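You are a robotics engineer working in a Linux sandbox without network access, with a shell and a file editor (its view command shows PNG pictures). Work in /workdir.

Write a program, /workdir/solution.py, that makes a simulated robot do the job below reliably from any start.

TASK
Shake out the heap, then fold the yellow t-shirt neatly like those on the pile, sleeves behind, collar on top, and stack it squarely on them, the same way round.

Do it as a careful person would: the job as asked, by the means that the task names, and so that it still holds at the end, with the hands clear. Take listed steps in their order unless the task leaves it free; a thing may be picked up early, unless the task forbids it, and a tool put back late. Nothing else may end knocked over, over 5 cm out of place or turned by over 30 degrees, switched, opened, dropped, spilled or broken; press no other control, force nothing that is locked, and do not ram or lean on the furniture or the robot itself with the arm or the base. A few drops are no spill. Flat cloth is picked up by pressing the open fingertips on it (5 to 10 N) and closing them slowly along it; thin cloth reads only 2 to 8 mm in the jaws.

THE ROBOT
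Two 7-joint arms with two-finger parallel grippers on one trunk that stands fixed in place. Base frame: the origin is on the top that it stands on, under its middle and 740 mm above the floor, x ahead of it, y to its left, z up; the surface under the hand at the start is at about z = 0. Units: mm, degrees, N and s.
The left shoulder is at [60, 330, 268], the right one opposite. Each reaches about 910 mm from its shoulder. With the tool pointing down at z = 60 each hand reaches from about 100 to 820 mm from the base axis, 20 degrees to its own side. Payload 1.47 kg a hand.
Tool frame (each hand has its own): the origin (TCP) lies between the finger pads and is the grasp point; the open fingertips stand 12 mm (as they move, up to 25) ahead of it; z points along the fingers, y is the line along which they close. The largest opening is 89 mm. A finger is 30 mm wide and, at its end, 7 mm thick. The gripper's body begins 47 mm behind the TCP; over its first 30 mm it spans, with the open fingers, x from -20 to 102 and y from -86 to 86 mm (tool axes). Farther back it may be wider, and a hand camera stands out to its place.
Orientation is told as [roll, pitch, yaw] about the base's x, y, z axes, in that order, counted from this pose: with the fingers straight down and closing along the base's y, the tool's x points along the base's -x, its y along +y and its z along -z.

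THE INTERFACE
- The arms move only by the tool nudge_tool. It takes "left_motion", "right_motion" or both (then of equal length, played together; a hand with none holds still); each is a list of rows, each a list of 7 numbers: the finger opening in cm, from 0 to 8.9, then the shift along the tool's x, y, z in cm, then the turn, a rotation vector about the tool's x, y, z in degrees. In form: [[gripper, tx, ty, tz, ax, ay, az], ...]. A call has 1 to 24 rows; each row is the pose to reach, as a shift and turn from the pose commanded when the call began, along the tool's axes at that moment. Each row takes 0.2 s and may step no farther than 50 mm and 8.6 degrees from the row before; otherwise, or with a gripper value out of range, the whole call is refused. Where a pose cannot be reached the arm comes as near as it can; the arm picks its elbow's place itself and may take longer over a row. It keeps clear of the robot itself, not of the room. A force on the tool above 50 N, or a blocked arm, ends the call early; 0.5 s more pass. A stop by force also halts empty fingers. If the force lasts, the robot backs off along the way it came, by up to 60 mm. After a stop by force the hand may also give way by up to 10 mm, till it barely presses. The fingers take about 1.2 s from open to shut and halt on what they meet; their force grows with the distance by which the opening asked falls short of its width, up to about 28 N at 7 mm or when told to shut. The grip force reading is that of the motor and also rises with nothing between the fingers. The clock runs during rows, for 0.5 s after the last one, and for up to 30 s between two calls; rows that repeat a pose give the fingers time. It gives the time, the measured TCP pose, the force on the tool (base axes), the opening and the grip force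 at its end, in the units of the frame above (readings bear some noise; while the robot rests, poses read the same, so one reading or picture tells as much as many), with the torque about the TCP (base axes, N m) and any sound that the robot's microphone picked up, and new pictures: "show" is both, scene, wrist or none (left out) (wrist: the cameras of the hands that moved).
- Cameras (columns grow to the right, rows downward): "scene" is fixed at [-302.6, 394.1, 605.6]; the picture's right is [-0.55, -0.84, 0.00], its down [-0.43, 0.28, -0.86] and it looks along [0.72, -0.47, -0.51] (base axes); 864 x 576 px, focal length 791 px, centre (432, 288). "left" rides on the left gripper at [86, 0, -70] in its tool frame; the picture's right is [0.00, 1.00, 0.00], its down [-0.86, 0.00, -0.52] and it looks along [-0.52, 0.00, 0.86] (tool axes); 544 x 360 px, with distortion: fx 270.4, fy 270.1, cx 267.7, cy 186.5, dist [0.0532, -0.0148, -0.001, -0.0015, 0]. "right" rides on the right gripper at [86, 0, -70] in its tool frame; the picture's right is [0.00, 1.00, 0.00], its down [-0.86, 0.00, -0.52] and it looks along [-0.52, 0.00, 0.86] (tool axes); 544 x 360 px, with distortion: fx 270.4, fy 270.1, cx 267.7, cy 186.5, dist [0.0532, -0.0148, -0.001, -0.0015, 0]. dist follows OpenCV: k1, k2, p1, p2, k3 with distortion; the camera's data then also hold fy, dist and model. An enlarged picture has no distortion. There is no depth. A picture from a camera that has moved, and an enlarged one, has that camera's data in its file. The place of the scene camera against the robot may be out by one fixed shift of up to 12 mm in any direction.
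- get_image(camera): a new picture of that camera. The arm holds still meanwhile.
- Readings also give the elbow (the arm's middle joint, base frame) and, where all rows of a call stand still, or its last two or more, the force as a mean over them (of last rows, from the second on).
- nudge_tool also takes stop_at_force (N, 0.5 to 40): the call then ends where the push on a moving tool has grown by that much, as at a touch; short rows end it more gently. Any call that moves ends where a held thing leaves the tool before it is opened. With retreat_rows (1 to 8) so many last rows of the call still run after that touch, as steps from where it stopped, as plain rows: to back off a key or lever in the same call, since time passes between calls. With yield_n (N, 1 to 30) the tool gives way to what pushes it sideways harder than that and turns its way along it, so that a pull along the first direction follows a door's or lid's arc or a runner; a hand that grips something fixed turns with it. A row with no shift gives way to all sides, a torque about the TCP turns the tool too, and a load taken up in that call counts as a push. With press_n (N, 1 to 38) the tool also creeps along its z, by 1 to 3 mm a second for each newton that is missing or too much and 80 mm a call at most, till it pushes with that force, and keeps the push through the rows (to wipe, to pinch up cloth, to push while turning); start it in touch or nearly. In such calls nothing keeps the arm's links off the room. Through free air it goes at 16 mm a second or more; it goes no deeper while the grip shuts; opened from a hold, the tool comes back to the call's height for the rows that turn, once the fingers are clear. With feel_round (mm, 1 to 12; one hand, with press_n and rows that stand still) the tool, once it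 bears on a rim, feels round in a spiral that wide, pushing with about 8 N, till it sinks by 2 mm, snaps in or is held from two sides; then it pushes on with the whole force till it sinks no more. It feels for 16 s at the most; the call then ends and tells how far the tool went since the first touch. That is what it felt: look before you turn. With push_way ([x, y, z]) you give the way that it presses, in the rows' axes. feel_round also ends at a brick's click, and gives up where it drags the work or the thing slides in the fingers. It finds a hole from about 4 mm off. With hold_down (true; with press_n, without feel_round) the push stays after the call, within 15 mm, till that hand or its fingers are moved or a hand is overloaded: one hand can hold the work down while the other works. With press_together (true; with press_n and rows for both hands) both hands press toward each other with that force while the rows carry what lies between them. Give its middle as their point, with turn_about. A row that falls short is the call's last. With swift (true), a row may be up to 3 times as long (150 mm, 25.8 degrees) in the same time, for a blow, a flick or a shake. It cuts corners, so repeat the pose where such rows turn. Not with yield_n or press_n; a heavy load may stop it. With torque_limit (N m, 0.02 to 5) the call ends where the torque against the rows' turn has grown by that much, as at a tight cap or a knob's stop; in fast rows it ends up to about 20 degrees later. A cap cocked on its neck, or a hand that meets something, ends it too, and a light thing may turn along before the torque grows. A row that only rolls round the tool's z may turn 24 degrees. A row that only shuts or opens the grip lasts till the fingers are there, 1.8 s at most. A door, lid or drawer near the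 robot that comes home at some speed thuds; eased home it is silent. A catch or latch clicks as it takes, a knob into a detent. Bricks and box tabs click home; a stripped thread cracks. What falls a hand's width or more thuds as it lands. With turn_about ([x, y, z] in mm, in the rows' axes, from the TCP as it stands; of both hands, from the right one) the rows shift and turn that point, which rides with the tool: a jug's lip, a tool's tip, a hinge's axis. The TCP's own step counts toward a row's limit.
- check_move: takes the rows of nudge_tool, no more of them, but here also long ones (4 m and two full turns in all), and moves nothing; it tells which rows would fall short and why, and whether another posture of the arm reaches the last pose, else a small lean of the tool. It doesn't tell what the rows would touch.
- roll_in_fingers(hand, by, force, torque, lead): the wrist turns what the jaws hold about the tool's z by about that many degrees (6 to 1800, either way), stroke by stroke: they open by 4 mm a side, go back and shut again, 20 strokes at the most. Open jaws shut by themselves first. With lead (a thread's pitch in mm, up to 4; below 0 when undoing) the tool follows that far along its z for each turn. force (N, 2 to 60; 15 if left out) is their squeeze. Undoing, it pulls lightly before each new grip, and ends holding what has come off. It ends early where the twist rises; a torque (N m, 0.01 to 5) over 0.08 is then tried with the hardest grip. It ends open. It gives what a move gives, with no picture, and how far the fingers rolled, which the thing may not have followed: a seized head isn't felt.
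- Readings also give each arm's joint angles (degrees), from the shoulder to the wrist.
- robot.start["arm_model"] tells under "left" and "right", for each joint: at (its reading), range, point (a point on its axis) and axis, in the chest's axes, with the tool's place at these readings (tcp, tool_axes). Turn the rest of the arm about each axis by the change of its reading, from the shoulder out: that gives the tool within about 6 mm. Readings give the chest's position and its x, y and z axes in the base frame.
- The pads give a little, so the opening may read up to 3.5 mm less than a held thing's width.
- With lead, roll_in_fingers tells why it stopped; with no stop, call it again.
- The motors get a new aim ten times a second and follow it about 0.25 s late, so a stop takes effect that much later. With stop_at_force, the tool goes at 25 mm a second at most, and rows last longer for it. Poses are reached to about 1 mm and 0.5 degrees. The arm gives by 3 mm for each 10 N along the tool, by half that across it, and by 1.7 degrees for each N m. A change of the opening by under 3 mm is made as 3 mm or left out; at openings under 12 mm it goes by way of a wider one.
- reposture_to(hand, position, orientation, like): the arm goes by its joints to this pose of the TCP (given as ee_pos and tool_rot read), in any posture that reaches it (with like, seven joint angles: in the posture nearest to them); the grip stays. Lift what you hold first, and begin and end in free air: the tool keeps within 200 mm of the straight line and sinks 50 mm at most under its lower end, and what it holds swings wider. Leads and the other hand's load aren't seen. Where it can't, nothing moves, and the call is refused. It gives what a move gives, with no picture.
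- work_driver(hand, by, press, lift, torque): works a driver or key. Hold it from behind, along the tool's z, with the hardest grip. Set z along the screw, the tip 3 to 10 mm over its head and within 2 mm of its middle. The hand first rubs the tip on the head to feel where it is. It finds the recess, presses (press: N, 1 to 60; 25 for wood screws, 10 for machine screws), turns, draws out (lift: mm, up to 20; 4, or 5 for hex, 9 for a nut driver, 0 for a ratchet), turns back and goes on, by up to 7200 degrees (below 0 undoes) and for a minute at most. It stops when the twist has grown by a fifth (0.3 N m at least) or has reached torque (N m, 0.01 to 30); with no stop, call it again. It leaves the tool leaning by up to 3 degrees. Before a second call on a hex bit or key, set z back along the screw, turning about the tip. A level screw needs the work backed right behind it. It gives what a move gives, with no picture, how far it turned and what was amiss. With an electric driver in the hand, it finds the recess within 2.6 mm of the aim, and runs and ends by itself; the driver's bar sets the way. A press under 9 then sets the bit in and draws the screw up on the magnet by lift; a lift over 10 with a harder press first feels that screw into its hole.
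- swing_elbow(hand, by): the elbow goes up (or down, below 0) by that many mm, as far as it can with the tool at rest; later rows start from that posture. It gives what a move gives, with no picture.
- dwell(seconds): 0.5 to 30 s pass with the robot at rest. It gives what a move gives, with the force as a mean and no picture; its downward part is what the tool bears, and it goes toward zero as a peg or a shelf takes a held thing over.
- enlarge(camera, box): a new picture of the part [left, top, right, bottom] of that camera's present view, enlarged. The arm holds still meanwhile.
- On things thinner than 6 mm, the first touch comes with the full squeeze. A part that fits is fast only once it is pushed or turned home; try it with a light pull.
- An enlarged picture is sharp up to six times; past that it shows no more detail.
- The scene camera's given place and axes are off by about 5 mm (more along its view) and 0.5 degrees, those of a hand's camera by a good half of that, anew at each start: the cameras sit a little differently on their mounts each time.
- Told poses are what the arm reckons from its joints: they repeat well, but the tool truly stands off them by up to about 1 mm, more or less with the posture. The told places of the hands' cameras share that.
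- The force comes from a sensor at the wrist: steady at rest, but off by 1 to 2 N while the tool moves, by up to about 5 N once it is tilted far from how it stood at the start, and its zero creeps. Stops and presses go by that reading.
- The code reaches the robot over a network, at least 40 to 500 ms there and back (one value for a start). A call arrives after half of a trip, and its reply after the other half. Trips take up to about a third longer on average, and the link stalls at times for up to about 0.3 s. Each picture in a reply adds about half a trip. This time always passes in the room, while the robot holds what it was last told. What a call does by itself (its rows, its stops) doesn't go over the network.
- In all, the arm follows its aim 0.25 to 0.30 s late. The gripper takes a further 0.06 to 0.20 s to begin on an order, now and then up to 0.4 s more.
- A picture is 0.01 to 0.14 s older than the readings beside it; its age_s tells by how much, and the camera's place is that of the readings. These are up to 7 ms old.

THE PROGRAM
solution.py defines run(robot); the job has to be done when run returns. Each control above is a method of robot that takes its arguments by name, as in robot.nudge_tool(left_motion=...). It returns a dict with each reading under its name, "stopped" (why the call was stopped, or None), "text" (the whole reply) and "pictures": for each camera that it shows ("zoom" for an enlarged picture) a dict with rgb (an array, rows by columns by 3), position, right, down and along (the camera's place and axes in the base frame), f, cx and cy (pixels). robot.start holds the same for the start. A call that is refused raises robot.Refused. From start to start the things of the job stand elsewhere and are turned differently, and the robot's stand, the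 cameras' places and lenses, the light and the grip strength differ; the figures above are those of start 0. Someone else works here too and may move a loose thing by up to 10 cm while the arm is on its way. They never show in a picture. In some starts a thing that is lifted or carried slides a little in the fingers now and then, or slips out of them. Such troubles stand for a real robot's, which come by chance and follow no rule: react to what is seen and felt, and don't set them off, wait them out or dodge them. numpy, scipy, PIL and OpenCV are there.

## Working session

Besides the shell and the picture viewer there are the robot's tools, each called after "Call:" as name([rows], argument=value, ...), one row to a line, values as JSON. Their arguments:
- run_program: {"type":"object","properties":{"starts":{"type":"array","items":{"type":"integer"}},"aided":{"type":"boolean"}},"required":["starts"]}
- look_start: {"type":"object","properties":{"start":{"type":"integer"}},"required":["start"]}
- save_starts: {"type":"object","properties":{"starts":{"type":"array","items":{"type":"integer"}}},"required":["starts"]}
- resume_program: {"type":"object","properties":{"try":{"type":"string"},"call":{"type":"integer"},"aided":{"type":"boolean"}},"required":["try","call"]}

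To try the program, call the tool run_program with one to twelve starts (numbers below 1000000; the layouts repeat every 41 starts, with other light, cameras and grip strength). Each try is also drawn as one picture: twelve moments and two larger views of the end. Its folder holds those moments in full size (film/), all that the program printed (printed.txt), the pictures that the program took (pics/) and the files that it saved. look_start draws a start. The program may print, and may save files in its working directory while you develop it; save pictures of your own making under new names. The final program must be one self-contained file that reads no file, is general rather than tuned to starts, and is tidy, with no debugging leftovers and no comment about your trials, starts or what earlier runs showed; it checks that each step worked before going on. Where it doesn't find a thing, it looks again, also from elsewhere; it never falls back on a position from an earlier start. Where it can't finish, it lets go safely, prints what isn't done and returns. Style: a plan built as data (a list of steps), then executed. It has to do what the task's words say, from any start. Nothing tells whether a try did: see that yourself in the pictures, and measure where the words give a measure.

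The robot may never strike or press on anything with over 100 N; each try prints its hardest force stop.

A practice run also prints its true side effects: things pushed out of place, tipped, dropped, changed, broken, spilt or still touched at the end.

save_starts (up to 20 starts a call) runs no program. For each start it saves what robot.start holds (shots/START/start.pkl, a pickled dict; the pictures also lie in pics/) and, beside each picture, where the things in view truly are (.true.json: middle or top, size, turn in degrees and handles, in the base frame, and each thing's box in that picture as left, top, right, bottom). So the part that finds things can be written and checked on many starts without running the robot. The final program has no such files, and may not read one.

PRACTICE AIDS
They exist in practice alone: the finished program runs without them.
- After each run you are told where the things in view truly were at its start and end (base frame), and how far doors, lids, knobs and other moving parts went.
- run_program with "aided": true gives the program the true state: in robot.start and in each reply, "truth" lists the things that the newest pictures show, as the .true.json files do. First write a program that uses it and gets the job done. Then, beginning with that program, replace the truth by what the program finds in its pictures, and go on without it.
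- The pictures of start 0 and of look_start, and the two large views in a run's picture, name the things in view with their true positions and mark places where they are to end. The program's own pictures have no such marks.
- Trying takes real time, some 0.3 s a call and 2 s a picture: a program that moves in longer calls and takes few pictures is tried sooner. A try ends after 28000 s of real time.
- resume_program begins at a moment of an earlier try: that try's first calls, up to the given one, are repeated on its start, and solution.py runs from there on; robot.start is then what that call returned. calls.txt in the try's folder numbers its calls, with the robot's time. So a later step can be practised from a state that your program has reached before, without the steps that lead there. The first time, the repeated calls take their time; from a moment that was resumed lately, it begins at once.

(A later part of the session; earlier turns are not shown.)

```bash
cd /workdir && cat src/a_arms.py src/b_vision.py
```

```text
"""Shakes out a heaped t-shirt, folds it and stacks it on a pile of folded ones.

Lengths are in mm, angles in degrees and forces in N, all in the base frame.
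"""
from collections import namedtuple
from contextlib import suppress
from functools import partial

import cv2
import numpy as np
from scipy import ndimage, optimize
from scipy.spatial.transform import Rotation

HANDS = ("left", "right")
SIDE = {"left": 1, "right": -1}
OTHER = {"left": "right", "right": "left"}
SHOULDER = {hand: np.array([60.0, 330.0 * SIDE[hand]]) for hand in HANDS}
DOWN = np.diag([-1.0, 1.0, -1.0])
YAW_MIDDLE = 140
MAX_ROWS = 24
OPEN = 89
WORKPLACE_X = (-180, 630)


class Setback(Exception):
    """A step did not work; the shirt has to be looked at again."""


def heading(angle):
    return np.array([np.cos(np.radians(angle)), np.sin(np.radians(angle))])


def angle_of(vector):
    return np.degrees(np.arctan2(vector[1], vector[0]))


def unit(vector):
    return np.asarray(vector, float) / max(np.linalg.norm(vector), 1e-9)


def across(vector):
    return np.array([-vector[1], vector[0]])


def wrap(angle, middle=0.0, period=360):
    return (angle - middle + period / 2) % period - period / 2 + middle


def finger_reach(opening):
    """How far the fingertips stand ahead of the TCP at this opening."""
    return np.sqrt(55.0**2 - ((opening - 18) / 2) ** 2) - 30


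class Pose(namedtuple("Pose", "x y z yaw lean_x lean_y grip")):
    """A hand's pose: the lean tips the wrist toward that horizontal direction."""

    @classmethod
    def at(cls, xy, z, yaw, lean=(0, 0), grip=0):
        return cls(xy[0], xy[1], z, yaw, lean[0], lean[1], grip)

    @property
    def xy(self):
        return np.array(self[:2])

    @property
    def place(self):
        return np.array(self[:3])

    @property
    def lean(self):
        return np.array(self[4:6])

    @property
    def axes(self):
        tip = Rotation.from_rotvec([-self.lean_y, self.lean_x, 0], degrees=True)
        return (tip * Rotation.from_euler("z", self.yaw, degrees=True)).as_matrix() @ DOWN

    def but(self, xy=None, lean=None, **fields):
        if xy is not None:
            fields.update(x=xy[0], y=xy[1])
        if lean is not None:
            fields.update(lean_x=lean[0], lean_y=lean[1])
        return self._replace(**fields)

    def raised(self, by):
        return self._replace(z=self.z + by)


class Arm:
    """One arm's geometry, to foresee its postures and the room that it takes up."""

    HAND_BALLS = np.array([[86, 0, -70, 27], [60, 0, -105, 15], [0, 28, -75, 38], [0, -28, -75, 38], [0, 0, -130, 50],
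                           [0, 0, -195, 52], [0, 0, -262, 55], [0, 0, -25, 20], [0, 0, -25, 20]], float)
    ARM_RADII = [62, 52, 52, 58, 96]
    RADII = np.r_[HAND_BALLS[:, 3], ARM_RADII]

    def __init__(self, model, chest):
        self.zero, self.limits = np.array(model["at"]), np.array(model["range"])
        self.points = np.array(model["point"]) + chest
        self.spins = np.array([unit(axis) for axis in model["axis"]])
        self.skews = np.cross(np.eye(3), self.spins[:, None])
        self.tcp, self.tool = np.array(model["tcp"]) + chest, np.array(model["tool_axes"]).T

    def chain(self, joints):
        """The tool's place and axes, and each joint's point and axis."""
        turn, shift, points, spins = np.eye(3), np.zeros(3), [], []
        for angle, point, spin, skew in zip(np.radians(joints - self.zero), self.points, self.spins, self.skews):
            points.append(turn @ point + shift)
            spins.append(turn @ spin)
            turn = turn @ (np.eye(3) + np.sin(angle) * skew + (1 - np.cos(angle)) * skew @ skew)
            shift = points[-1] - turn @ point
        return turn @ self.tcp + shift, turn @ self.tool, np.array(points), np.array(spins)

    def step(self, joints, goal_place, goal_axes, elbow_lift=0.0):
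        """The least change of the joints toward a tool pose, with a swing that raises the elbow."""
        place, axes, points, spins = self.chain(joints)
        error = np.r_[(goal_place - place) / 1000, np.cross(axes.T, goal_axes.T).sum(0) / 2]
        rates = np.hstack([np.cross(spins, place - points) / 1000, spins]).T
        swing = elbow_lift * np.r_[np.cross(spins[:3], points[3] - points[:3])[:, 2] / 1000, np.zeros(4)]
        change = swing + rates.T @ np.linalg.solve(rates @ rates.T + 1e-5 * np.eye(6), error - rates @ swing)
        return joints + np.degrees(change), points, spins

    def elbow_raised(self, joints):
        place, axes = self.chain(joints)[:2]
        for _ in range(40):
            joints = self.step(joints, place, axes, 2.0)[0]
        return joints

    def solve(self, joints, pose, elbow_lift=0.0):
        """The joints that reach a pose, starting from a rough guess."""
        for _ in range(30):
            change = self.step(joints, pose.place, pose.axes, elbow_lift)[0] - joints
            joints = joints + change * min(1, 15 / max(np.abs(change).max(), 1e-9))
        return joints

    def balls(self, joints, grip):
        """The middles of the balls that cover the hand, the forearm and the elbow."""
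        place, axes, points, spins = self.chain(joints)
        hand = self.HAND_BALLS[:, :3].copy()
        hand[-2:, 1] = grip / 2 + 22, -grip / 2 - 22
        wrist, elbow = points[4], points[3]
        forearm = spins[4] * np.sign(spins[4] @ (elbow - wrist))
        return np.vstack([place + hand @ axes.T, wrist + np.outer([0, 90, 180, 270], forearm), elbow])

    def follow(self, joints, track):
        """The joints at a track's end, the balls that cover the arm along it, and its least distance from a stop."""
        balls, slack = [], np.inf
        for pose in track:
            goal = pose.axes
            joints = self.step(self.step(joints, pose.place, goal)[0], pose.place, goal)[0]
            slack = min(slack, (joints - self.limits[:, 0]).min(), (self.limits[:, 1] - joints).min())
            balls.append(self.balls(joints, pose.grip))
        return joints, np.array(balls), slack


def fixed_balls():
    """The camera pole with its bracket, and the arms' feet and shoulders, as (x, y, z, radius)."""
    pole = [[0, 0, 20, 52], [35, 0, 65, 35]] + [[-0.25 * z, 0, 70 + z, 30] for z in range(0, 700, 50)]
    feet = [[*SHOULDER[hand], z, radius] for hand in HANDS for z, radius in ((30, 64), (110, 58), (190, 60), (268, 85))]
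    return np.array(pole + feet, float)


def room_left(balls):
    """The least gap between the arms, and from them to the trunk, the table and the bounds of the workplace."""
    fixed, radii = fixed_balls(), Arm.RADII
    left, right = balls["left"], balls["right"]
    gaps = [(np.linalg.norm(left[:, :, None] - right[:, None], axis=3) - radii[:, None] - radii).min()]
    for arm in (left, right):
        hand = arm[:, :len(Arm.HAND_BALLS)]
        gaps += [(np.linalg.norm(hand[:, :, None] - fixed[:, :3], axis=3) - Arm.HAND_BALLS[:, 3:] - fixed[:, 3]).min(),
                 (arm[..., 0] - radii).min() - WORKPLACE_X[0], WORKPLACE_X[1] - (arm[..., 0] + radii).max(),
                 (hand[:, 0, 2] - radii[0]).min()]
    return min(gaps)


class Arms:
    """Moves the hands along way points given in the base frame."""

    def __init__(self, robot):
        self.robot = robot
        self.reply = robot.start
        self.arm = {hand: Arm(robot.start["arm_model"][hand], robot.start["chest position"]) for hand in HANDS}
        self.pose = {}
        for hand in HANDS:
            width = self.width(hand)
            self.read_pose(hand, YAW_MIDDLE * SIDE[hand], min(width, OPEN) if width > 20 else 0)

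    def width(self, hand):
        return self.reply[hand + "_width"]

    def read_pose(self, hand, yaw_near, grip):
        """Takes the commanded pose from the readings, allowing for the arm's give."""
        axes = Rotation.from_euler("xyz", self.reply[hand + "_tool_rot"], degrees=True).as_matrix() @ DOWN
        place = np.array(self.reply[hand + "_ee_pos"], float)
        force = np.array(self.reply[hand + "_force"], float)
        if np.linalg.norm(force) > 4:
            place -= 0.15 * (force + axes[:, 2] * (force @ axes[:, 2]))
        lean = -unit(axes[:2, 2]) * np.degrees(np.arccos(np.clip(-axes[2, 2], -1, 1)))
        spin = Pose(0, 0, 0, 0, *lean, 0).axes @ DOWN
        yaw = angle_of((spin.T @ axes @ DOWN)[:2, 0])
        self.pose[hand] = Pose(*place, wrap(yaw, yaw_near), *lean, grip)

    def joints(self, hand):
        return np.array(self.reply[hand + "_joint angles"], float)

    def rows(self, hand, poses):
        start, rows, last = self.pose[hand], [], np.zeros(3)
        back = start.axes.T
        for pose in poses:
            turn = Rotation.from_matrix(back @ pose.axes).as_rotvec(degrees=True)
            last = min(turn, turn - 360 * unit(turn), key=lambda option: np.linalg.norm(option - last))
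            rows.append([float(pose.grip) / 10, *(back @ (pose.place - start.place) / 10).tolist(), *last.tolist()])
        return rows

    def divide(self, ways, step, turn, starts=None):
        """Cuts the hands' way points into rows that they pass together."""
        tracks = {hand: [(starts or self.pose)[hand]] for hand in ways}
        for goals in zip(*ways.values()):
            legs = [(np.array(tracks[hand][-1]), np.array(goal)) for hand, goal in zip(ways, goals)]
            count = max(max(np.linalg.norm((b - a)[:3]) / step, np.linalg.norm((b - a)[3:6]) / turn) for a, b in legs)
            count = max(1, int(np.ceil(count)))
            for hand, (a, b) in zip(ways, legs):
                tracks[hand] += [Pose(*(a + (b - a) * k / count)[:6], b[6]) for k in range(1, count + 1)]
        return {hand: track[1:] for hand, track in tracks.items()}

    def room(self, *stages, postures=None):
        """The least gap on these ways, with the elbows raised between stages; a joint near its stop counts as one.

        A hand with a posture, (pose, joints), starts from there.
        """
        poses, joints, gaps = dict(self.pose), {hand: self.joints(hand) for hand in HANDS}, []
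        for hand, posture in (postures or {}).items():
            poses[hand], joints[hand] = posture
        for number, ways in enumerate(stages):
            tracks, balls = self.divide(ways, 45, 14, poses), {}
            for hand in HANDS:
                if number and hand in ways:
                    joints[hand] = self.arm[hand].elbow_raised(joints[hand])
                track = tracks.get(hand, [poses[hand]])
                joints[hand], balls[hand], slack = self.arm[hand].follow(joints[hand], track)
                poses[hand] = track[-1]
                gaps += [12 + 2 * slack] if hand in ways else []
            gaps.append(room_left(balls))
        return min(gaps)

    def raise_elbow(self, hand):
        arm, joints = self.arm[hand], self.joints(hand)
        if np.linalg.norm(arm.chain(arm.elbow_raised(joints))[2][3] - arm.chain(joints)[2][3]) > 25:
            self.reply = self.robot.swing_elbow(hand=hand, by=200)
            self.read_pose(hand, self.pose[hand].yaw, self.pose[hand].grip)

    def reachable(self, ways):
        tracks = self.divide(ways, 1e4, 60)
        motion = {hand + "_motion": self.rows(hand, track) for hand, track in tracks.items()}
        try:
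            return "fall short" not in self.robot.check_move(**motion)["text"]
        except self.robot.Refused:
            return False

    def play(self, tracks, **options):
        motion = {hand + "_motion": self.rows(hand, track) for hand, track in tracks.items()}
        self.reply = self.robot.nudge_tool(**motion, **options)
        for hand, track in tracks.items():
            self.read_pose(hand, track[-1].yaw, track[-1].grip)

    def move(self, ways, step=45, turn=7.5, show="none", **options):
        """Follows the way points; raises Setback if the hands do not get there."""
        tracks = self.divide(ways, step, turn)
        count = len(next(iter(tracks.values())))
        for part in np.array_split(np.arange(count), -(-count // MAX_ROWS)):
            piece = {hand: track[part[0]:part[-1] + 1] for hand, track in tracks.items()}
            shown = show if part[-1] == count - 1 else "none"
            self.play(piece, show=shown, **options)
            if "left the tool" in (self.reply["stopped"] or "") and all(track[-1].grip for track in piece.values()):
                self.play(self.divide({hand: track[-1:] for hand, track in piece.items()}, step, turn), show=shown, **options)
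            if self.reply["stopped"]:
                raise Setback(self.reply["stopped"])
            for hand, track in piece.items():
                if np.linalg.norm(self.pose[hand].place - track[-1].place) > 10:
                    raise Setback(f"the {hand} hand did not reach its place")


def project(picture, points):
    """Picture columns and rows of base-frame points; -1 behind the camera."""
    rays = points - np.asarray(picture["position"])
    depth = rays @ np.asarray(picture["along"])
    ahead = depth > 1
    depth = np.where(ahead, depth, 1)
    x, y = rays @ np.asarray(picture["right"]) / depth, rays @ np.asarray(picture["down"]) / depth
    if picture.get("dist") is not None:
        k1, k2, p1, p2, k3 = picture["dist"]
        r = np.minimum(x * x + y * y, 2.5)
        gain = 1 + k1 * r + k2 * r**2 + k3 * r**3
        x, y = x * gain + 2 * p1 * x * y + p2 * (r + 2 * x * x), y * gain + p1 * (r + 2 * y * y) + 2 * p2 * x * y
    columns = picture["f"] * x + picture["cx"]
    rows = picture.get("fy", picture["f"]) * y + picture["cy"]
    return np.where(ahead, columns, -1).astype(np.float32), np.where(ahead, rows, -1).astype(np.float32)


class Grid:
    """A level window seen from above: rows run against x, columns against y."""

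    def __init__(self, x_range, y_range, cell):
        self.corner, self.cell = np.array([x_range[1], y_range[1]], float), cell
        self.x, self.y = np.meshgrid(np.arange(x_range[1], x_range[0], -cell),
                                     np.arange(y_range[1], y_range[0], -cell), indexing="ij")

    def points(self, z):
        return np.dstack([self.x, self.y, np.full(self.x.shape, z)])

    def places(self, mask):
        return np.column_stack([self.x[mask], self.y[mask]])

    def sample(self, layer, places):
        index = (self.corner - np.asarray(places, float)) / self.cell
        return ndimage.map_coordinates(layer, np.moveaxis(np.atleast_2d(index), -1, 0), output=float, order=1,
                                       mode="nearest")

    def fill(self, outline):
        mask = np.zeros(self.x.shape, np.uint8)
        index = (self.corner - outline)[:, ::-1] / self.cell
        return cv2.fillPoly(mask, [np.round(index * 8).astype(np.int32)], 1, shift=3) > 0


class Photo:
    """A hand camera's picture, with how yellow each pixel is against the wooden top."""

    YELLOW_OVER_WOOD = 0.43
    FINGER_ROW = 205

    def __init__(self, picture):
        self.picture = picture
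        rgb = cv2.GaussianBlur(np.asarray(picture["rgb"], np.float32), (0, 0), 0.8) + 2
        self.light = np.log(rgb[..., 0] + rgb[..., 1])
        self.green = np.log(rgb[..., 1] / rgb[..., 0])
        tint = self.green + np.log(rgb[..., 1] / rgb[..., 2])
        rows, columns = np.indices(tint.shape)
        height, width = tint.shape
        inside = (np.minimum(rows, height - 1 - rows) > 1) & (np.minimum(columns, width - 1 - columns) > 1)
        self.trust = (inside * np.exp(-np.hypot(columns - width / 2, rows - height / 2) / 50)).astype(np.float32)
        bench = Grid((110, 330), picture["position"][1] + np.array([-330, 330]), 8).points(0)
        clear = self.pick(self.trust * (rows < self.FINGER_ROW), bench) > 0
        tints, greens, lights = (self.pick(layer, bench)[clear] for layer in (tint, self.green, self.light))
        wood = np.abs(tints - np.percentile(tints, 15)) < 0.15
        self.yellow = (tint - np.median(tints[wood])) / self.YELLOW_OVER_WOOD
        self.green -= np.median(greens[wood])
        dark = (self.light < np.median(lights[wood]) - 0.8) & (self.yellow < 0.5)
        fingers = ndimage.binary_opening((rows > self.FINGER_ROW) & (dark | (self.yellow < -0.4)), iterations=2)
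        fingers = ndimage.binary_propagation(fingers & (rows > height - 8), mask=fingers)
        self.trust[ndimage.distance_transform_edt(~fingers) < 9] = 0

    def pick(self, layer, points):
        return cv2.remap(layer, *project(self.picture, points), cv2.INTER_LINEAR)


class TopView:
    """Photos laid together on a level plane."""

    def __init__(self, photos, grid, z=3):
        self.photos, self.grid, self.z = photos, grid, z
        points = grid.points(z)
        self.trust = np.array([photo.pick(photo.trust, points) for photo in photos])
        self.seen = self.trust.max(0) > 0
        self.yellow = self.blend([photo.pick(photo.yellow, points) for photo in photos])
        self.green = self.blend([photo.pick(photo.green, points) for photo in photos])
        self.lights = [photo.pick(photo.light, points) for photo in photos]
        self.cloth = ndimage.binary_opening(self.seen & (self.yellow > 0.55), iterations=2)

    def blend(self, layers):
        return (np.array(layers) * self.trust).sum(0) / np.maximum(self.trust.sum(0), 1e-12)

    def patches(self, least_area=6000):
        """The separate pieces of cloth in view, the largest first."""
        labels, count = ndimage.label(self.cloth)
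        areas = ndimage.sum(self.cloth, labels, range(1, count + 1)) * self.grid.cell**2
        return [ndimage.binary_fill_holes(labels == k + 1) for k in np.argsort(-areas) if areas[k] > least_area]

    def creases(self, width=1.5):
        """Dark lines of about that width, such as seams and edges, as a share of the brightness."""
        fine, wide = width / self.grid.cell, 4 * width / self.grid.cell
        return self.blend([cv2.GaussianBlur(light, (0, 0), wide) - cv2.GaussianBlur(light, (0, 0), fine)
                           for light in self.lights])
```

```bash
cd /workdir && cat src/c_shapes.py src/d_hands.py
```

```text
class Frame:
    """Places on a garment: u from its collar toward its hem, v to the left of that."""

    def __init__(self, collar, angle):
        self.collar, self.angle = np.asarray(collar, float), angle
        self.along = heading(angle)
        self.side = across(self.along)

    def place(self, u, v=0.0):
        return self.collar + np.multiply.outer(u, self.along) + np.multiply.outer(v, self.side)

    def local(self, places):
        offset = np.asarray(places) - self.collar
        return offset @ self.along, offset @ self.side


class Patch:
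    """One piece of cloth in a top view."""

    def __init__(self, view, mask):
        self.view, self.grid, self.mask = view, view.grid, mask
        self.places = self.grid.places(mask)
        self.rim = self.grid.places(mask & ~ndimage.binary_erosion(mask))
        self.middle = self.places.mean(0)
        self.area = len(self.places) * self.grid.cell**2
        inner, outer = ndimage.distance_transform_edt(mask), ndimage.distance_transform_edt(~mask)
        self.depth_map = np.where(mask, inner - 0.5, 0.5 - outer) * self.grid.cell

    def depth(self, places):
        """How far inside the cloth these places are; below zero outside."""
        return self.grid.sample(self.depth_map, places)

    def tip(self, direction, near=None):
        """The part of the rim, or of the rim near a place, that lies farthest in that direction."""
        reach = self.rim @ unit(direction)
        if near is not None:
            reach = reach - 3 * np.maximum(np.linalg.norm(self.rim - near, axis=1) - 60, 0)
        cap = self.rim[reach > reach.max() - 3]
        return cap[np.linalg.norm(cap - cap.mean(0), axis=1).argmin()]

    def far_ends(self):
        """The two tips that lie farthest apart."""
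        ways = [heading(angle) for angle in range(0, 180, 2)]
        way = max(ways, key=lambda way: np.ptp(self.rim @ way))
        return self.tip(way), self.tip(-way)

    def inward(self, tip, by):
        """A place on the cloth that far in from a tip."""
        near = self.places[np.linalg.norm(self.places - tip, axis=1) < 2 * by]
        return tip - by * unit(tip - near.mean(0))

    def edge(self, start, way):
        """Where a line from a place on the cloth last leaves it."""
        line = start + np.outer(np.arange(0, 320.0), way)
        on_cloth = np.flatnonzero(self.depth(line) > 0)
        return line[on_cloth[-1]] if len(on_cloth) else line[0]


SHIRT_LENGTH, SHIRT_HALF_WIDTH, COLLAR_HALF_WIDTH = 427, 161, 58
SHOULDER_POINT, ARMPIT = (36, 143), 185
PACKET_LENGTH, PACKET_HALF_WIDTH = 222, 89


def shirt_edges(folded_sides=()):
    """Points along the neck, shoulders, sides and hem of the shirt, as (u, v), with these sides folded in."""
    neck = [((3, 0), (-2, 35), 2), ((SHIRT_LENGTH, 60), (SHIRT_LENGTH, 10), 3)]
    open_side = [((0, COLLAR_HALF_WIDTH), SHOULDER_POINT, 7), ((SHIRT_LENGTH, 126), (SHIRT_LENGTH, 80), 3),
                 ((ARMPIT + 45, SHIRT_HALF_WIDTH), (SHIRT_LENGTH - 30, SHIRT_HALF_WIDTH), 10)]
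    folded_side = [((0, COLLAR_HALF_WIDTH), (8, 75), 2), ((45, PACKET_HALF_WIDTH), (SHIRT_LENGTH - 30, PACKET_HALF_WIDTH), 14)]
    return np.vstack([np.linspace(*line) * [1, side] for side in (1, -1)
                      for line in neck + (folded_side if side in folded_sides else open_side)])


def fit_outline(patch, folded_sides, angles):
    """The frame in which the shirt's edges best follow the patch's rim, and by how much they miss it."""
    edges = shirt_edges(folded_sides)

    def misses(values):
        return patch.depth(Frame(values[:2], values[2]).place(*edges.T))

    def guess(angle):
        return [*(patch.middle - Frame((0, 0), angle).place(210, -35 * sum(folded_sides))), angle]

    fits = [optimize.least_squares(misses, guess(angle), loss="soft_l1", f_scale=4, diff_step=1e-3,
                                   x_scale=[1, 1, 0.3], max_nfev=30) for angle in angles]
    best = min(fits, key=lambda fit: fit.cost)
    return Frame(best.x[:2], best.x[2]), np.abs(best.fun)


def centred_on_collar(patch, frame):
    """The frame, swung about the hem toward the line about which the neck's outline is symmetric."""
    neck = np.array([frame.local(patch.edge(frame.place(100, v), -frame.along))[0] for v in range(-90, 91)])
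    spans = np.arange(0, 71, 5)
    middle = min(range(-18, 19), key=lambda v: np.std(neck[90 + v + spans] - neck[90 + v - spans]))
    collar = frame.place(0, 0.8 * middle)
    return Frame(collar, angle_of(frame.place(SHIRT_LENGTH) - collar))


def front_neckline(view, frame, depths, stray):
    """The darkest line that curves like the low neckline of the front: its darkness and its lowest point's u and v."""
    lines, v = view.creases(), np.linspace(-40, 40, 33)
    return max((np.median(view.grid.sample(lines, frame.place(u - 0.014 * v**2, v + shift))), u, shift)
               for u in range(*depths, 2) for shift in range(-stray, stray + 1, 2))


def hem_corners(patch, toward):
    """The two corners of the end of the cloth that lies in that direction, by the hand on their side."""
    return {hand: patch.tip(toward + [0, 0.8 * SIDE[hand]]) for hand in HANDS}


PINCH_FORCE = 8
AMPLE_ROOM = 18
SHOULDER_TURN = 70
LONGEST_SPAN = 615
ELBOW_BOUND = -35


def wrist_and_elbow(hand, pose):
    """Roughly how far the wrist is from the shoulder's axis and from the shoulder, and the elbow's x."""
    tool = pose.axes[:, 2]
    flange = pose.place - 269 * tool - [*SHOULDER[hand], 268]
    out = np.array([*unit(flange[:2]), 0])
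    wrist = flange - 76 * unit(np.cross(tool, np.cross(out, tool)))
    radius, span = wrist @ out, np.linalg.norm(wrist)
    bend = np.arccos(np.clip((298**2 + span**2 - 351**2) / (2 * 298 * span), -1, 1))
    return radius, span, SHOULDER[hand][0] + out[0] * 298 * np.cos(np.arctan2(wrist[2], radius) + bend)


def eased(hand, pose, way=(1.0, 0.0), elbow_bound=ELBOW_BOUND):
    """The pose, leant along that line just enough for the arm to be neither cramped nor stretched."""
    way = np.asarray(way) * (1 if (pose.xy - SHOULDER[hand]) @ way >= 0 else -1)
    stretched = wrist_and_elbow(hand, pose)[1] > LONGEST_SPAN
    for lean in range(0, 44, 2):
        leant = pose.but(lean=pose.lean + lean * (-way if stretched else way))
        radius, span, elbow_x = wrist_and_elbow(hand, leant)
        if radius > 145 and elbow_x > elbow_bound and span <= LONGEST_SPAN:
            break
    return leant


def touching(xy, surface, yaw, lean=(0, 0), opening=0):
    """The pose in which the fingertips meet a level surface at this place."""
    pose = Pose.at(xy, 0, yaw, lean, opening)
    axes = pose.axes
    tips = axes[:, 2] * finger_reach(opening)
    drop = abs(axes[2, 0]) * 15 + abs(axes[2, 1]) * (opening / 2 + 7)
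    return pose.but(xy=pose.xy - tips[:2], z=surface - tips[2] + drop)


def wrist_turn(hand, pose):
    """The last joint's turn from its stop, 0 to 360."""
    out = (pose.place - 269 * pose.axes[:, 2])[:2] - SHOULDER[hand]
    return (pose.yaw - angle_of(out)) * SIDE[hand]


def wound(hand, way, period=180):
    """The way with each further half or whole turn of the jaws that the wrist allows."""
    ways = [[pose.but(yaw=pose.yaw + period * k) for pose in way] for k in range(-4, 5)]
    return [way for way in ways if all(8 < wrist_turn(hand, pose) < 352 for pose in way)]


def staged(ways, breaks):
    """The ways cut before these way points, where the elbows are to be raised."""
    cuts = [0, *breaks, None]
    return [{hand: way[start:end] for hand, way in ways.items()} for start, end in zip(cuts, cuts[1:])]


def camera_gap(ways):
    """A quick measure of the room between each hand's camera and the other hand."""
    gaps = []
    for poses in zip(*ways.values()):
        cameras = [pose.place + pose.axes @ [86, 0, -70] for pose in poses]
        bodies = [pose.place + pose.axes @ [0, 0, -70] for pose in poses]
        gaps += [np.linalg.norm(cameras[0] - cameras[1]) - 54]
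        gaps += [np.linalg.norm(camera - body) - 65 for camera, body in zip(cameras, bodies[::-1])]
    return min(gaps)


class Hands(Arms):
    """Cloth handling with one hand or both."""

    def routes(self, goals):
        """Ways through free air to these poses: straight, or turning the hands while they are well apart."""
        def apart(hand, like, x=None):
            x = np.clip(like.x, 210, 450) if x is None else x
            return eased(hand, Pose.at((x, 170 * SIDE[hand]), 260, like.yaw, grip=goals[hand].grip))

        now = self.pose
        yield {hand: [goal] for hand, goal in goals.items()}
        yield {hand: [apart(hand, goal), goal] for hand, goal in goals.items()}
        yield {hand: [apart(hand, now[hand]), goal] for hand, goal in goals.items()}
        yield {hand: [apart(hand, now[hand]), apart(hand, now[hand], 345), apart(hand, goal, 345), apart(hand, goal), goal]
               for hand, goal in goals.items()}

    def roomiest(self, options, stages_of=lambda option: [option]):
        """The first option with ample room, else the one with the most; None if all are too tight."""
        rated = []
        for option in options:
            stages = stages_of(option)
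            rated.append((self.room(*stages), option))
            if rated[-1][0] >= AMPLE_ROOM and self.reachable(stages[0]):
                return option
        rated = sorted((pair for pair in rated if 0 < pair[0] < AMPLE_ROOM), key=lambda pair: -pair[0])
        return next((option for _, option in rated[:6] if self.reachable(stages_of(option)[0])), None)

    def travel(self, route, **options):
        """Moves empty hands through free air."""
        self.move({hand: way + way[-1:] for hand, way in route.items()}, step=60, turn=14, swift=True, **options)

    def go_to(self, goals, **options):
        route = self.roomiest(self.routes(goals))
        if route is None:
            for hand in goals:
                self.raise_elbow(hand)
            route = self.roomiest(self.routes(goals))
        if route is None:
            raise Setback("no free way for the arms")
        self.travel(route, **options)

    def approach(self, plans, breaks=()):
        """Brings the hands over the start of the best of these plans, and returns it with its turn of the jaws."""
        def stages(option):
            route, ways = option
            first, *rest = staged(ways, breaks)
            return [{hand: route[hand] + way for hand, way in first.items()}, *rest]

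        def options():
            for plan in plans:
                turned = [{}]
                for hand, way in plan.items():
                    turned = [{**ways, hand: option} for ways in turned for option in wound(hand, way)]
                for ways in turned:
                    if len(ways) == 1 or camera_gap(ways) > 0:
                        for route in self.routes({hand: self.hover(hand, way[0]) for hand, way in ways.items()}):
                            yield route, ways

        best = self.roomiest(options(), stages)
        if best is None:
            raise Setback("out of reach")
        self.travel(best[0])
        return best[1]

    def upright(self, hand, pose, shoulder_turn=None):
        """The joints that reach a pose with the elbow at its highest, or with the shoulder turned as given."""
        bearing = -SIDE[hand] * angle_of((pose.place - 269 * pose.axes[:, 2])[:2] - SHOULDER[hand])
        joints = self.arm[hand].solve(np.array([bearing, 10, 0, 100, 0, 90, wrist_turn(hand, pose) - 180]), pose, 1.0)
        if shoulder_turn is None:
            return joints
        return self.arm[hand].solve(joints + (shoulder_turn - joints[0]) * np.array([1, 0, -1, 0, 0, 0, 0]), pose)

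    def swing_room(self, hand, joints):
        """The least gap while the arm goes by its joints to that posture."""
        way = np.linspace(self.joints(hand), joints, 12)[1:]
        other = OTHER[hand]
        return room_left({hand: np.array([self.arm[hand].balls(stop, OPEN) for stop in way]),
                          other: self.arm[other].balls(self.joints(other), OPEN)[None]})

    def swing(self, hand, pose, joints):
        """Takes an empty hand to a pose by way of its joints."""
        turn = Rotation.from_matrix(pose.axes @ DOWN).as_euler("xyz", degrees=True)
        try:
            self.reply = self.robot.reposture_to(hand=hand, position=pose.place.tolist(), orientation=turn.tolist(),
                                                 like=joints.tolist())
        except self.robot.Refused as refusal:
            raise Setback(str(refusal)) from refusal
        self.read_pose(hand, pose.yaw, self.pose[hand].grip)

    def square_elbows(self):
        """Brings the arms back to the posture in which the elbows give way sideways, not backward."""
        for hand in HANDS:
            if abs(self.joints(hand)[0] - SHOULDER_TURN) > 14:
                self.swing(hand, self.pose[hand], self.upright(hand, self.pose[hand], SHOULDER_TURN))

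    def pinch_pose(self, hand, xy, closing, opening=40, surface=3):
        """Fingertips on the cloth at this place, closing along that line."""
        yaw = angle_of(closing) - 90
        lean = eased(hand, touching(xy, surface, yaw, opening=opening), across(unit(closing))).lean
        return touching(xy, surface, yaw, lean, opening)

    @staticmethod
    def hover(hand, pose):
        return eased(hand, pose.raised(85))

    def press(self, poses, strokes):
        """Presses the open fingertips on the cloth and keeps them pressed through these (shift, opening) pairs."""
        self.move({hand: [pose.raised(25), pose.raised(4)] for hand, pose in poses.items()}, step=35)
        self.play({hand: [pose, pose, *(pose.but(xy=pose.xy + shift, grip=grip) for shift, grip in strokes)]
                   for hand, pose in self.pose.items() if hand in poses}, press_n=PINCH_FORCE)

    def pinch(self, poses, opening, slide=(0, 0)):
        """Closes the fingers slowly along the cloth; a slide of half the opening keeps one finger in its place."""
        grips = [*range(opening - 4, 11, -4), 0, 0]
        self.press(poses, [(np.multiply(slide, 1 - grip / opening), grip) for grip in grips])
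        self.check_hold(poses)

    def check_hold(self, hands):
        for hand in hands:
            if self.width(hand) < 0.4:
                raise Setback(f"the {hand} hand holds nothing")

    def release(self, opening=45, sweep=(0, 0)):
        """Opens both hands and lifts them off; with a sweep they first brush the edge that they held flat."""
        self.move({hand: [self.pose[hand].but(grip=opening)] for hand in HANDS})
        swept = {hand: pose.but(xy=pose.xy + sweep) for hand, pose in self.pose.items()}
        options = [{hand: [pose, pose.but(xy=pose.xy + 0.2 * np.asarray(sweep)).raised(25),
                           self.hover(hand, pose.but(xy=pose.xy + [3 * ahead, 0], lean=pose.lean + [ahead, 0]))]
                    for hand, pose in swept.items()} for ahead in (0, 10, 20)]
        self.move(max(options, key=lambda ways: min(self.room(ways), AMPLE_ROOM)), step=18 if np.any(sweep) else 45)
```

```bash
cd /workdir && cat dev/sim.py dev/simall.sh dev/build.sh dev/dbg.py dev/dbg2.py dev/aid1.py dev/faults.py dev/stacks.py dev/edges.py
```

```text
# sim.py START "x,y,angle" up|down : the whole plan on the kinematic stand-in, with drawn shapes for the shirt
import sys,os,glob,time; sys.path.insert(0,'/workdir/dev')
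from fake import *
st=int(sys.argv[1]); x,y,a=eval(sys.argv[2]); S=NS(up=sys.argv[3]=='up',poly=None)
os.makedirs(f'/tmp/f_start{st}',exist_ok=True); os.chdir(f'/tmp/f_start{st}'); open('log.txt','w')
G={'__name__':'sol'}; Fake.G=G
for f in sorted(glob.glob('/workdir/src/[a-y]_*.py')): exec(compile(open(f).read(),f,'exec'),G)
Job,Folder,Frame,Patch,Block,heading=(G[k] for k in 'Job Folder Frame Patch Block heading'.split())
S.pile=Block(np.array([x,y],float),a,215,174)
HALF=[(2,0),(0,58),(36,143),(135,205),(190,180),(185,161),(425,161)]
def shirt(F,folded=()):
    sides=[[(u,s*v) for u,v in ([(2,0),(0,58),(14,92),(425,92)] if s in folded else HALF)] for s in (1,-1)]
    S.F=F; S.folded=folded; return F.place(*np.array(sides[0]+sides[1][::-1],float).T)
def box(x0,x1,y0,y1): return np.array([(x0,y0),(x1,y0),(x1,y1),(x0,y1)],float)
S.poly=Frame((230,40 if y>0 else -10),30).place(*np.array([(-115,0),(-50,75),(50,75),(115,0),(50,-75),(-50,-75)],float).T)
def after(name,f):
    o=getattr(Folder,name)
    def g(s,*a,**k): r=o(s,*a,**k); f(r,*a,**k); return r
    setattr(Folder,name,g)
def sl(r,p,tips,d):
    S.poly=box(200,505,-160,160) if d.end[0]>d.start[0] else box(155,440,-160,160)
    if hasattr(S,'F'): S.up=False
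after('shake_by_sleeves',sl)
after('shake_by_hem',lambda r,p,d,**k:setattr(S,'poly',shirt(Frame((500,0),180) if d<0 else Frame((135,0),0))))
after('drag',lambda r,*a:setattr(S,'poly',shirt(Frame((95,0),0))))
def tq(r,p,tips):
    a,b=sorted(r.values(),key=lambda p:p[0]); s=-np.sign(a[1]); S.poly=np.array([a+[-24,-10*s],b+[24,-10*s],b+[-10,200*s],a+[10,200*s]])
after('turn_by_sleeves',tq)
def fo(r,fl,way,bite,draw=0):
    c=fl[0].crease-draw*way+13*way
    if abs(way[1])>.7: S.poly=shirt(S.F,S.folded+(int(np.sign(-way@S.F.side)),))
    else: S.poly=box(c[0]-200,c[0],-92,92) if way[0]<0 else box(c[0],c[0]+200,-92,92)
after('fold',fo)
after('push',lambda r,*a:r and setattr(S,'pile',r._replace(length=215,width=174)))
class View:
    def __init__(s,photos,grid,z=3): s.grid=grid; s.photos=photos; s.cloth=np.ones(grid.x.shape,bool)
    def patches(s,least):
        b=S.pile; ms=[s.grid.fill(S.poly),s.grid.fill(b.place(np.array([-1,1,1,-1])*b.length/2,np.array([-1,-1,1,1])*b.width/2))]
        ms=[m&s.cloth for m in ms]
        return [m for m in ms if m.sum()*s.grid.cell**2>least]
G['stack_flaw']=lambda p,b:0.5
G['table_end']=lambda p:480 if y>0 else 330
def ca(r,*a): S.poly=box(900,901,0,1)
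after('carry',ca)
G['TopView']=View; G['Photo']=lambda p:p
G['collar_lines']=lambda p,b:[3,1] if abs(G['wrap'](b.angle-S.pile.angle))<90 else [1,3]
Job.shows_front=lambda j:S.up
for f in ('dbg','dbg2',*os.environ.get('X','').split()): exec(compile(open(f'/workdir/dev/{f}.py').read(),f,'exec'),G)
if 'PILE' in os.environ:
    G['PLAN'][:]=[s for s in G['PLAN'] if 'pile' in s.name]; Job.is_packet=lambda j:True; G['MOST_SETBACKS']=1
    G['PLAN'].insert(2,G['Step']('stack',lambda j:(ca(0),j.look_at_stack()),lambda j:True))
G['Spy'].shirt=lambda s:None
G['run'](Fake(st,[pairs('/workdir/runs/011_start4')[1]]))
cd /workdir
CASES=${CASES:-"4 151,-535,9 up;8 66,-511,8 down;9 176,-593,17 up;0 305,506,182 up;1 279,573,214 down;2 386,479,147 down"}
IFS=';'; for c in $CASES; do IFS=' '; set -- $c; python dev/sim.py $1 $2 $3 >/dev/null; echo "--- $c"; grep -E "$PAT" /tmp/f_start$1/log.txt | cut -c1-${W:-200}; done
cd /workdir; cat src/[a-y]_*.py dev/dbg.py dev/dbg2.py dev/aid1.py "$@" > solution.py; python -c "import ast;ast.parse(open('solution.py').read())"; rm -rf /tmp/ticket_*; date


import os, time, json
START = int(os.getcwd().split('start')[-1].split('_')[0]) if 'start' in os.getcwd() else 0
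LOG = open('log.txt', 'a'); T0 = time.time()
def log(*a):
    LOG.write(' '.join(str(np.round(x, 1).tolist()) if isinstance(x, (np.ndarray, float, np.floating)) else str(x) for x in a) + '\n'); LOG.flush()
class Spy:
    def __init__(s, r):
        import pickle
        if 'arm_model' not in r.start: r.start['arm_model'] = pickle.load(open(f'/workdir/shots/{START}/start.pkl', 'rb'))['arm_model']
        s.r = r; s.start = r.start; s.Refused = r.Refused; s.n = 0; s.truth = {t['name']: t for t in r.start.get('truth') or []}
    def __getattr__(s, name):
        def call(**k):
            s.n += 1
            try: d = getattr(s.r, name)(**k)
            except s.r.Refused as e:
                log(f'#{s.n} {name} REFUSED', e); raise
            for t in d.get('truth') or []: s.truth[t['name']] = t
            if name == 'check_move' and 'every' in d['text']: pass
            elif name == 'check_move': log(f'#{s.n} check', d['text'][:260].replace('\n', ';'))
            elif 'left_ee_pos' in d:
                hs = [h for h in HANDS if h + '_motion' in k or k.get('hand') == h]
                log(f"#{s.n} [{time.time()-T0:.0f}s t={d['time']}] {name[:5]}", {a: (np.round(b).astype(int).tolist() if a == 'like' else b) for a, b in k.items() if 'motion' not in a and b != 'none' and a not in ('position', 'orientation', 'hand')} or '', 'STOP ' + d['stopped'] if d['stopped'] else '',
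                    *[f"| {h[0]} {np.round(d[h+'_ee_pos']).astype(int).tolist()} {np.round(d[h+'_tool_rot']).astype(int).tolist()} F{d[h+'_force']} w{d[h+'_width']} e{d[h+'_elbow'][0]:.0f} j{','.join(str(round(x)) for x in d[h+'_joint angles'])}" for h in hs])
                hp = [l for l in d['text'].split('\n') if 'hardest' in l]
                if hp and hp != getattr(s, 'hp', None): s.hp = hp; log('    HARDEST', hp)
                if 'short' in d['text']: log('    SHORT', d['text'].split('time:')[0][:300])
                if 'sound' in d['text'] or 'heard' in d['text']: log('    SOUND', [l for l in d['text'].split('\n') if 'sound' in l or 'heard' in l])
            return d
        return call
    def shirt(s):
        t = s.truth.get('yellow t-shirt')
        if t: log('    truth', t['own_corners'], 'box', t['corners'], 'neck', t['neck'], 'open', t['lies_open'], 'top', t['top_z'])
        return t
    def face_down(s):
        c = np.array(s.truth['yellow t-shirt']['own_corners'])[:, :2]
        return (c[:, 0] * np.roll(c[:, 1], -1) - c[:, 1] * np.roll(c[:, 0], -1)).sum() < 0
_room = Arms.room
def room(s, *ways, **k):
    r = _room(s, *ways, **k)
    if k and r < 18: log('    room', round(r), why(s, *ways, **k))
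    s.tried = getattr(s, 'tried', []) + [(r, ways)]; s.rooms = getattr(s, 'rooms', []) + [round(r)]; return r
Arms.room = room
_roomiest = Hands.roomiest
def roomiest(s, *a):
    s.rooms = []; s.tried = []; t = time.process_time(); r = _roomiest(s, *a)
    if len(s.rooms) > 1 or r is None or s.rooms[0] < 25: log('    rooms', s.rooms, f'{time.process_time()-t:.1f}s')
    if s.rooms and max(s.rooms) < 12: log('    why', why(s, *max(s.tried, key=lambda p: p[0])[1]))
    return r
Hands.roomiest = roomiest
def why(H, *stages, postures={}):
    poses = dict(H.pose); Q = {h: H.joints(h) for h in HANDS}; out = []
    for h, p in postures.items(): poses[h], Q[h] = p
    for sn, ways in enumerate(stages):
        tracks = H.divide(ways, 45, 14, poses); n = len(next(iter(tracks.values()))); B = {}
        for h in HANDS:
            q = Q[h]; bs = []; worst = (999,); T = tracks.get(h, [poses[h]] * n); qs = []
            if sn and h in ways: q = H.arm[h].elbow_raised(q)
            for i, p in enumerate(T):
                q, b, sl = H.arm[h].follow(q, [p]); bs.append(b[0]); qs.append(np.round(q).astype(int).tolist())
                if sl < worst[0]: worst = (round(sl), i, qs[-1], np.round(p).astype(int).tolist())
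            B[h] = np.array(bs); Q[h] = q; poses[h] = T[-1]
            if worst[0] < 3: out.append((sn, h, 'joint', worst))
            r = Arm.RADII; fx = fixed_balls(); k = len(Arm.HAND_BALLS)
            for name, g in (('fixed', np.linalg.norm(B[h][:, :k, None] - fx[:, :3], axis=3) - r[:k, None] - fx[:, 3]), ('rear', B[h][..., 0] - r - WORKPLACE_X[0]), ('front', WORKPLACE_X[1] - B[h][..., 0] - r), ('table', B[h][:, :1, 2] - r[0])):
                if g.min() < 15:
                    i = np.unravel_index(g.argmin(), g.shape); out.append((sn, h, name, round(g.min()), [int(x) for x in i], np.round(T[i[0]]).astype(int).tolist(), qs[i[0]]))
        g = np.linalg.norm(B['left'][:, :, None] - B['right'][:, None], axis=3) - r[:, None] - r
        if g.min() < 15:
            i = np.unravel_index(g.argmin(), g.shape); out.append((sn, 'arms', round(g.min()), [int(x) for x in i], [np.round(t[i[0]]).astype(int).tolist() for t in tracks.values()]))
    return out

def ticket(name):
    for k in range(1000):
        try: os.mkdir(f'/tmp/ticket_{name}_{k}'); return k
        except FileExistsError: pass

_swing_room = Hands.swing_room
def swing_room(s, h, q):
    r = _swing_room(s, h, q)
    if r < 18: log('    swing room', round(r), np.round(s.joints(h)).tolist(), np.round(q).tolist())
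    return r
Hands.swing_room = swing_room

def piles(H):
    ts = sorted((t for t in H.reply.get('truth') or [] if t['name'].startswith('folded')), key=lambda t: -t['centre'][2])
    if ts: log('    piles', [(t['centre'], wrap(t['yaw'] - 90)) for t in ts])
    H.robot.shirt()
def traced(cls, name, after=None):
    f = getattr(cls, name) if cls else globals()[name]
    def g(*a, **k):
        r = f(*a, **k); after(r, *a, **k); return r
    setattr(cls, name, g) if cls else globals().__setitem__(name, g)
traced(Job, 'look', lambda r, j, *a: (j.hands.robot.shirt(), log('LOOK', j.shirt.middle, round(j.shirt.area))))
traced(Job, 'look_at_pile', lambda b, j, *a: (piles(j.hands), log('PILE', j.pile.middle, wrap(j.pile.angle))))
traced(Job, 'find_pile', lambda b, j, *a: (piles(j.hands), j.pile and log('PILE', j.pile.middle, wrap(j.pile.angle), 'lane', j.lane)))
traced(Job, 'look_at_stack', lambda b, j, *a: (piles(j.hands), j.stack and log('STACK', j.stack.block.middle, wrap(j.stack.block.angle), *j.stack.block[2:], 'over', 100 * j.stack[2])))
traced(Job, 'is_packet', lambda b, j: log('PACKET', b, j.packet.length, j.packet.width, 100 * j.shirt.area / j.packet.length / j.packet.width))
traced(None, 'steps_left', lambda r, j, f, s: log('LEFT', s, [x.name for x in r][:3], len(r)))
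traced(None, 'fit_outline', lambda r, p, *a: log('FIT', a[0] if a else '', r[0].collar, r[0].angle, 'miss', r[1].mean(), r[1].max()))
traced(None, 'block_around', lambda b, p, *a: log('BLOCK', *b))
traced(None, 'collar_lines', lambda c, *a: log('COLLAR', np.array(c, float) * 100))
traced(None, 'hem_corners', lambda c, *a: log('HEM', c['left'], c['right'], np.linalg.norm(c['left'] - c['right'])))
traced(Mover, 'stroke', lambda r, s, h, face, path, low: log('PUSH', face, path[0].middle, wrap(path[0].angle), '->', path[-1].middle, wrap(path[-1].angle), 'r', min(np.linalg.norm(p.behind(face) - SHOULDER[h]) for p in path)))
_attempt = attempt
def attempt(job, step):
    log('=====', step.name); ok = _attempt(job, step); log('CHECK', step.name, 'ok' if ok else 'FAILED'); return ok
_print = print
def print(*a): log('PRINT', *a); _print(*a)
_run = run
def run(robot):
    try: _run(Spy(robot))
    except Exception:
        import traceback; log(traceback.format_exc()); raise
    log('END')

_neck = front_neckline
def front_neckline(*a):
    r = _neck(*a); log('NECK', r[0] * 1000, *r[1:]); return r
_front = Job.shows_front
def shows_front(j):
    r = _front(j); R = j.hands.robot
    log('FACE', ('up' if r else 'down') if not R.truth else 'down' if R.face_down() else 'up', j.frame.collar, j.frame.angle, 'seen', r)
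    return r
Job.shows_front = shows_front
MOST_SETBACKS = 9
# (step, n-th move with all moving hands shut, share of it, hands that lose the cloth)
FAULTS = {82: ('shake out', 2, .5, ['left']), 86: ('shake out', 1, .9, ['left', 'right']), 83: ('spread', 3, .4, ['right']), 90: ('fold one', 1, .5, ['left']),
          84: ('fold the other', 1, .6, ['right']), 91: ('fold it in half', 1, .5, ['right']), 85: ('fold it in half', 1, .5, ['left']), 92: ('stack', 2, .9, ['left']),
          87: ('stack', 4, .2, ['left', 'right']), 93: ('turn', 1, .5, ['left']), 88: 'offset', 98: 'offset'}
FAULT = FAULTS.get(START); NOW = {'step': '', 'n': 0, 'done': False}
_att2 = attempt
def attempt(job, step):
    NOW.update(step=step.name, n=0); return _att2(job, step)
_move = Arms.move
def move(s, ways, step=45, turn=7.5, **k):
    if isinstance(FAULT, tuple) and not NOW['done'] and NOW['step'].startswith(FAULT[0]) and len(ways) == 2 and all(p.grip == 0 for w in ways.values() for p in w):
        NOW['n'] += 1
        if NOW['n'] == FAULT[1]:
            NOW['done'] = True; tracks = s.divide(ways, step, turn); n = max(1, int(len(tracks['left']) * FAULT[2]))
            _move(s, {h: t[:n] for h, t in tracks.items()}, step + 1, turn + 1, **k); log('FAULT', FAULT)
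            s.play({h: [s.pose[h].but(grip=40)] * 4 for h in FAULT[3]}); s.play({h: [s.pose[h].but(grip=0)] for h in FAULT[3]})
            raise Setback('injected slip')
    _move(s, ways, step, turn, **k)
Arms.move = move
_carry = Folder.carry
def carry(s, patch, packet, pile, top):
    if FAULT == 'offset' and not NOW['done']:
        NOW['done'] = True; log('FAULT offset'); pile = pile._replace(middle=pile.middle + ([-40, 0] if START == 98 else [10, -45]))
    _carry(s, patch, packet, pile, top)
Folder.carry = carry
# stacks.py runs... : neckline fit and crease measure on the picture taken right after stacking
import sys,re; sys.path.insert(0,'/workdir/dev')
from off import *
G=lib(); G.pop('__name__'); globals().update(G)
def arc(patch, frame):
    lines, v = patch.view.creases(), np.linspace(-40, 40, 33)
    return max((np.median(patch.grid.sample(lines, frame.place(u - 0.014 * v**2, v + shift))), u, shift)
               for u in range(-100, 30, 2) for shift in range(-50, 51, 2))
out=[]
for r in sys.argv[1:]:
    P=[p for p in pairs(r) if len(p)==1]; k=0; prev=None; piles=None
    for l in open(r+'/log.txt'):
        if l.startswith('#') and "'show': 'wrist'" in l and not('| l ' in l and '| r ' in l): k+=1
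        if l.startswith('    piles'): piles=eval(l[10:].replace('np.float64',''))
        if l.startswith('PILE'): m=re.match(r'PILE (\[.*\]) (\S+)',l); pile=Block(np.array(eval(m[1])),float(m[2]),217,176); kp=k-1
        if l.startswith('    truth'): t=re.match(r'    truth (.*) box (.*) neck (.*) open (\S+) top (\S+)',l)
        if l.startswith('STACK') and float(t[5])>60:
            def patch_of(k,z):
                v=TopView([Photo(load(P[k][0]))],Grid(pile.middle[0]+np.array([-170,170]),pile.middle[1]+np.array([-150,150]),1.5),z)
                return Patch(v,v.patches(15000)[0])
            fr=Frame(pile.middle,pile.angle); p=patch_of(k-1,62); a=arc(p,fr); b=arc(patch_of(kp,42),fr)
            n=Frame(piles[0][0][:2],piles[0][1]).local(np.array(eval(t[3]))[:2])
            light=p.view.blend(p.view.lights); band=cv2.GaussianBlur(light,(0,0),9)-cv2.GaussianBlur(light,(0,0),2)
            u,v=fr.local(p.places); inner=(p.depth(p.places)>20)&(u>a[1]+18)
            rough=np.percentile(np.abs(band[p.mask][inner]),98)
            print(r[5:].ljust(13),'arc %.3f %4d %4d'%a,' pile %.3f %4d %4d'%b,' true neck %5.0f %4.0f'%n,' rough %.3f'%rough,'top',t[5],'over',l.split()[-1])
            im=rgb(p.view); im=np.clip(im*(150/np.percentile(im,90)),0,255).astype('u1'); w=np.linspace(-40,40,9); poly(im,p.grid,fr.place(a[1]-.014*w**2,w+a[2]),closed=False); poly(im,p.grid,pile.outline(6),(255,0,0))
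            label(im,r[5:]+' %.3f'%rough); out.append((rough,im[:226,:200]))
tile([im for _,im in sorted(out,key=lambda x:x[0])],9,'/workdir/pics/a.jpg')
# edges.py runs... : true corner errors of the packet against the pile's top shirt (positive = beyond its edge)
import sys,re,numpy as np
rows={'A':[],'B':[]}
for r in sys.argv[1:]:
    piles=None; step=''; last=None
    for l in open(r+'/log.txt'):
        if l.startswith('====='): step=l[6:].strip()
        if l.startswith('    piles'): piles=eval(l[10:].replace('np.float64',''))
        if l.startswith('STACK'): over=l.split()[-1]; st='A' if abs(piles[0][1])>90 else 'B'
        if l.startswith('    truth') and piles and 'back' in step:
            m=re.match(r'    truth (.*) box (.*) neck (.*) open (\S+) top (\S+)',l); own,box,neck=[np.array(eval(m[k])) for k in (1,2,3)]
            if float(m[5])<55 or last is not None: continue
            c,a=piles[0]; a=np.radians(a); R=np.array([[np.cos(a),np.sin(a)],[-np.sin(a),np.cos(a)]]); loc=lambda p:(p[...,:2]-c[:2])@R.T
            b=loc(box); b=b[np.lexsort((b[:,1],b[:,0]>0))]; n=loc(neck); last=(b,n,m[5])
    if last is None: continue
    b,n,top=last; e=np.abs(b)-[114.5,94.5]
    ang=np.degrees((b[2:,1].mean()-b[:2,1].mean())/(b[2:,0].mean()-b[:2,0].mean()))
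    rows[st].append([b[:2,0].mean(),b[2:,0].mean(),b[:2,1].mean(),b[2:,1].mean(),n[0],n[1],ang,np.ptp(b[:2,1]),np.ptp(b[2:,1]),e.max(),e.min(),float(over),float(top)]); rows[st][-1].append(r[5:])
for st,R in rows.items():
    print(st,' '*12,*[f'{h:>7}' for h in 'collarU foldU collarV foldV neckU neckV angle collarW foldW out in seen top'.split()])
    for x in R: print(x[-1].ljust(14),*[f'{v:7.0f}' for v in x[:-1]])
    if R:
        A=np.array([x[:-1] for x in R]); print('mean'.ljust(14),*[f'{v:7.1f}' for v in A.mean(0)]); print('sd'.ljust(14),*[f'{v:7.1f}' for v in A.std(0)])
```

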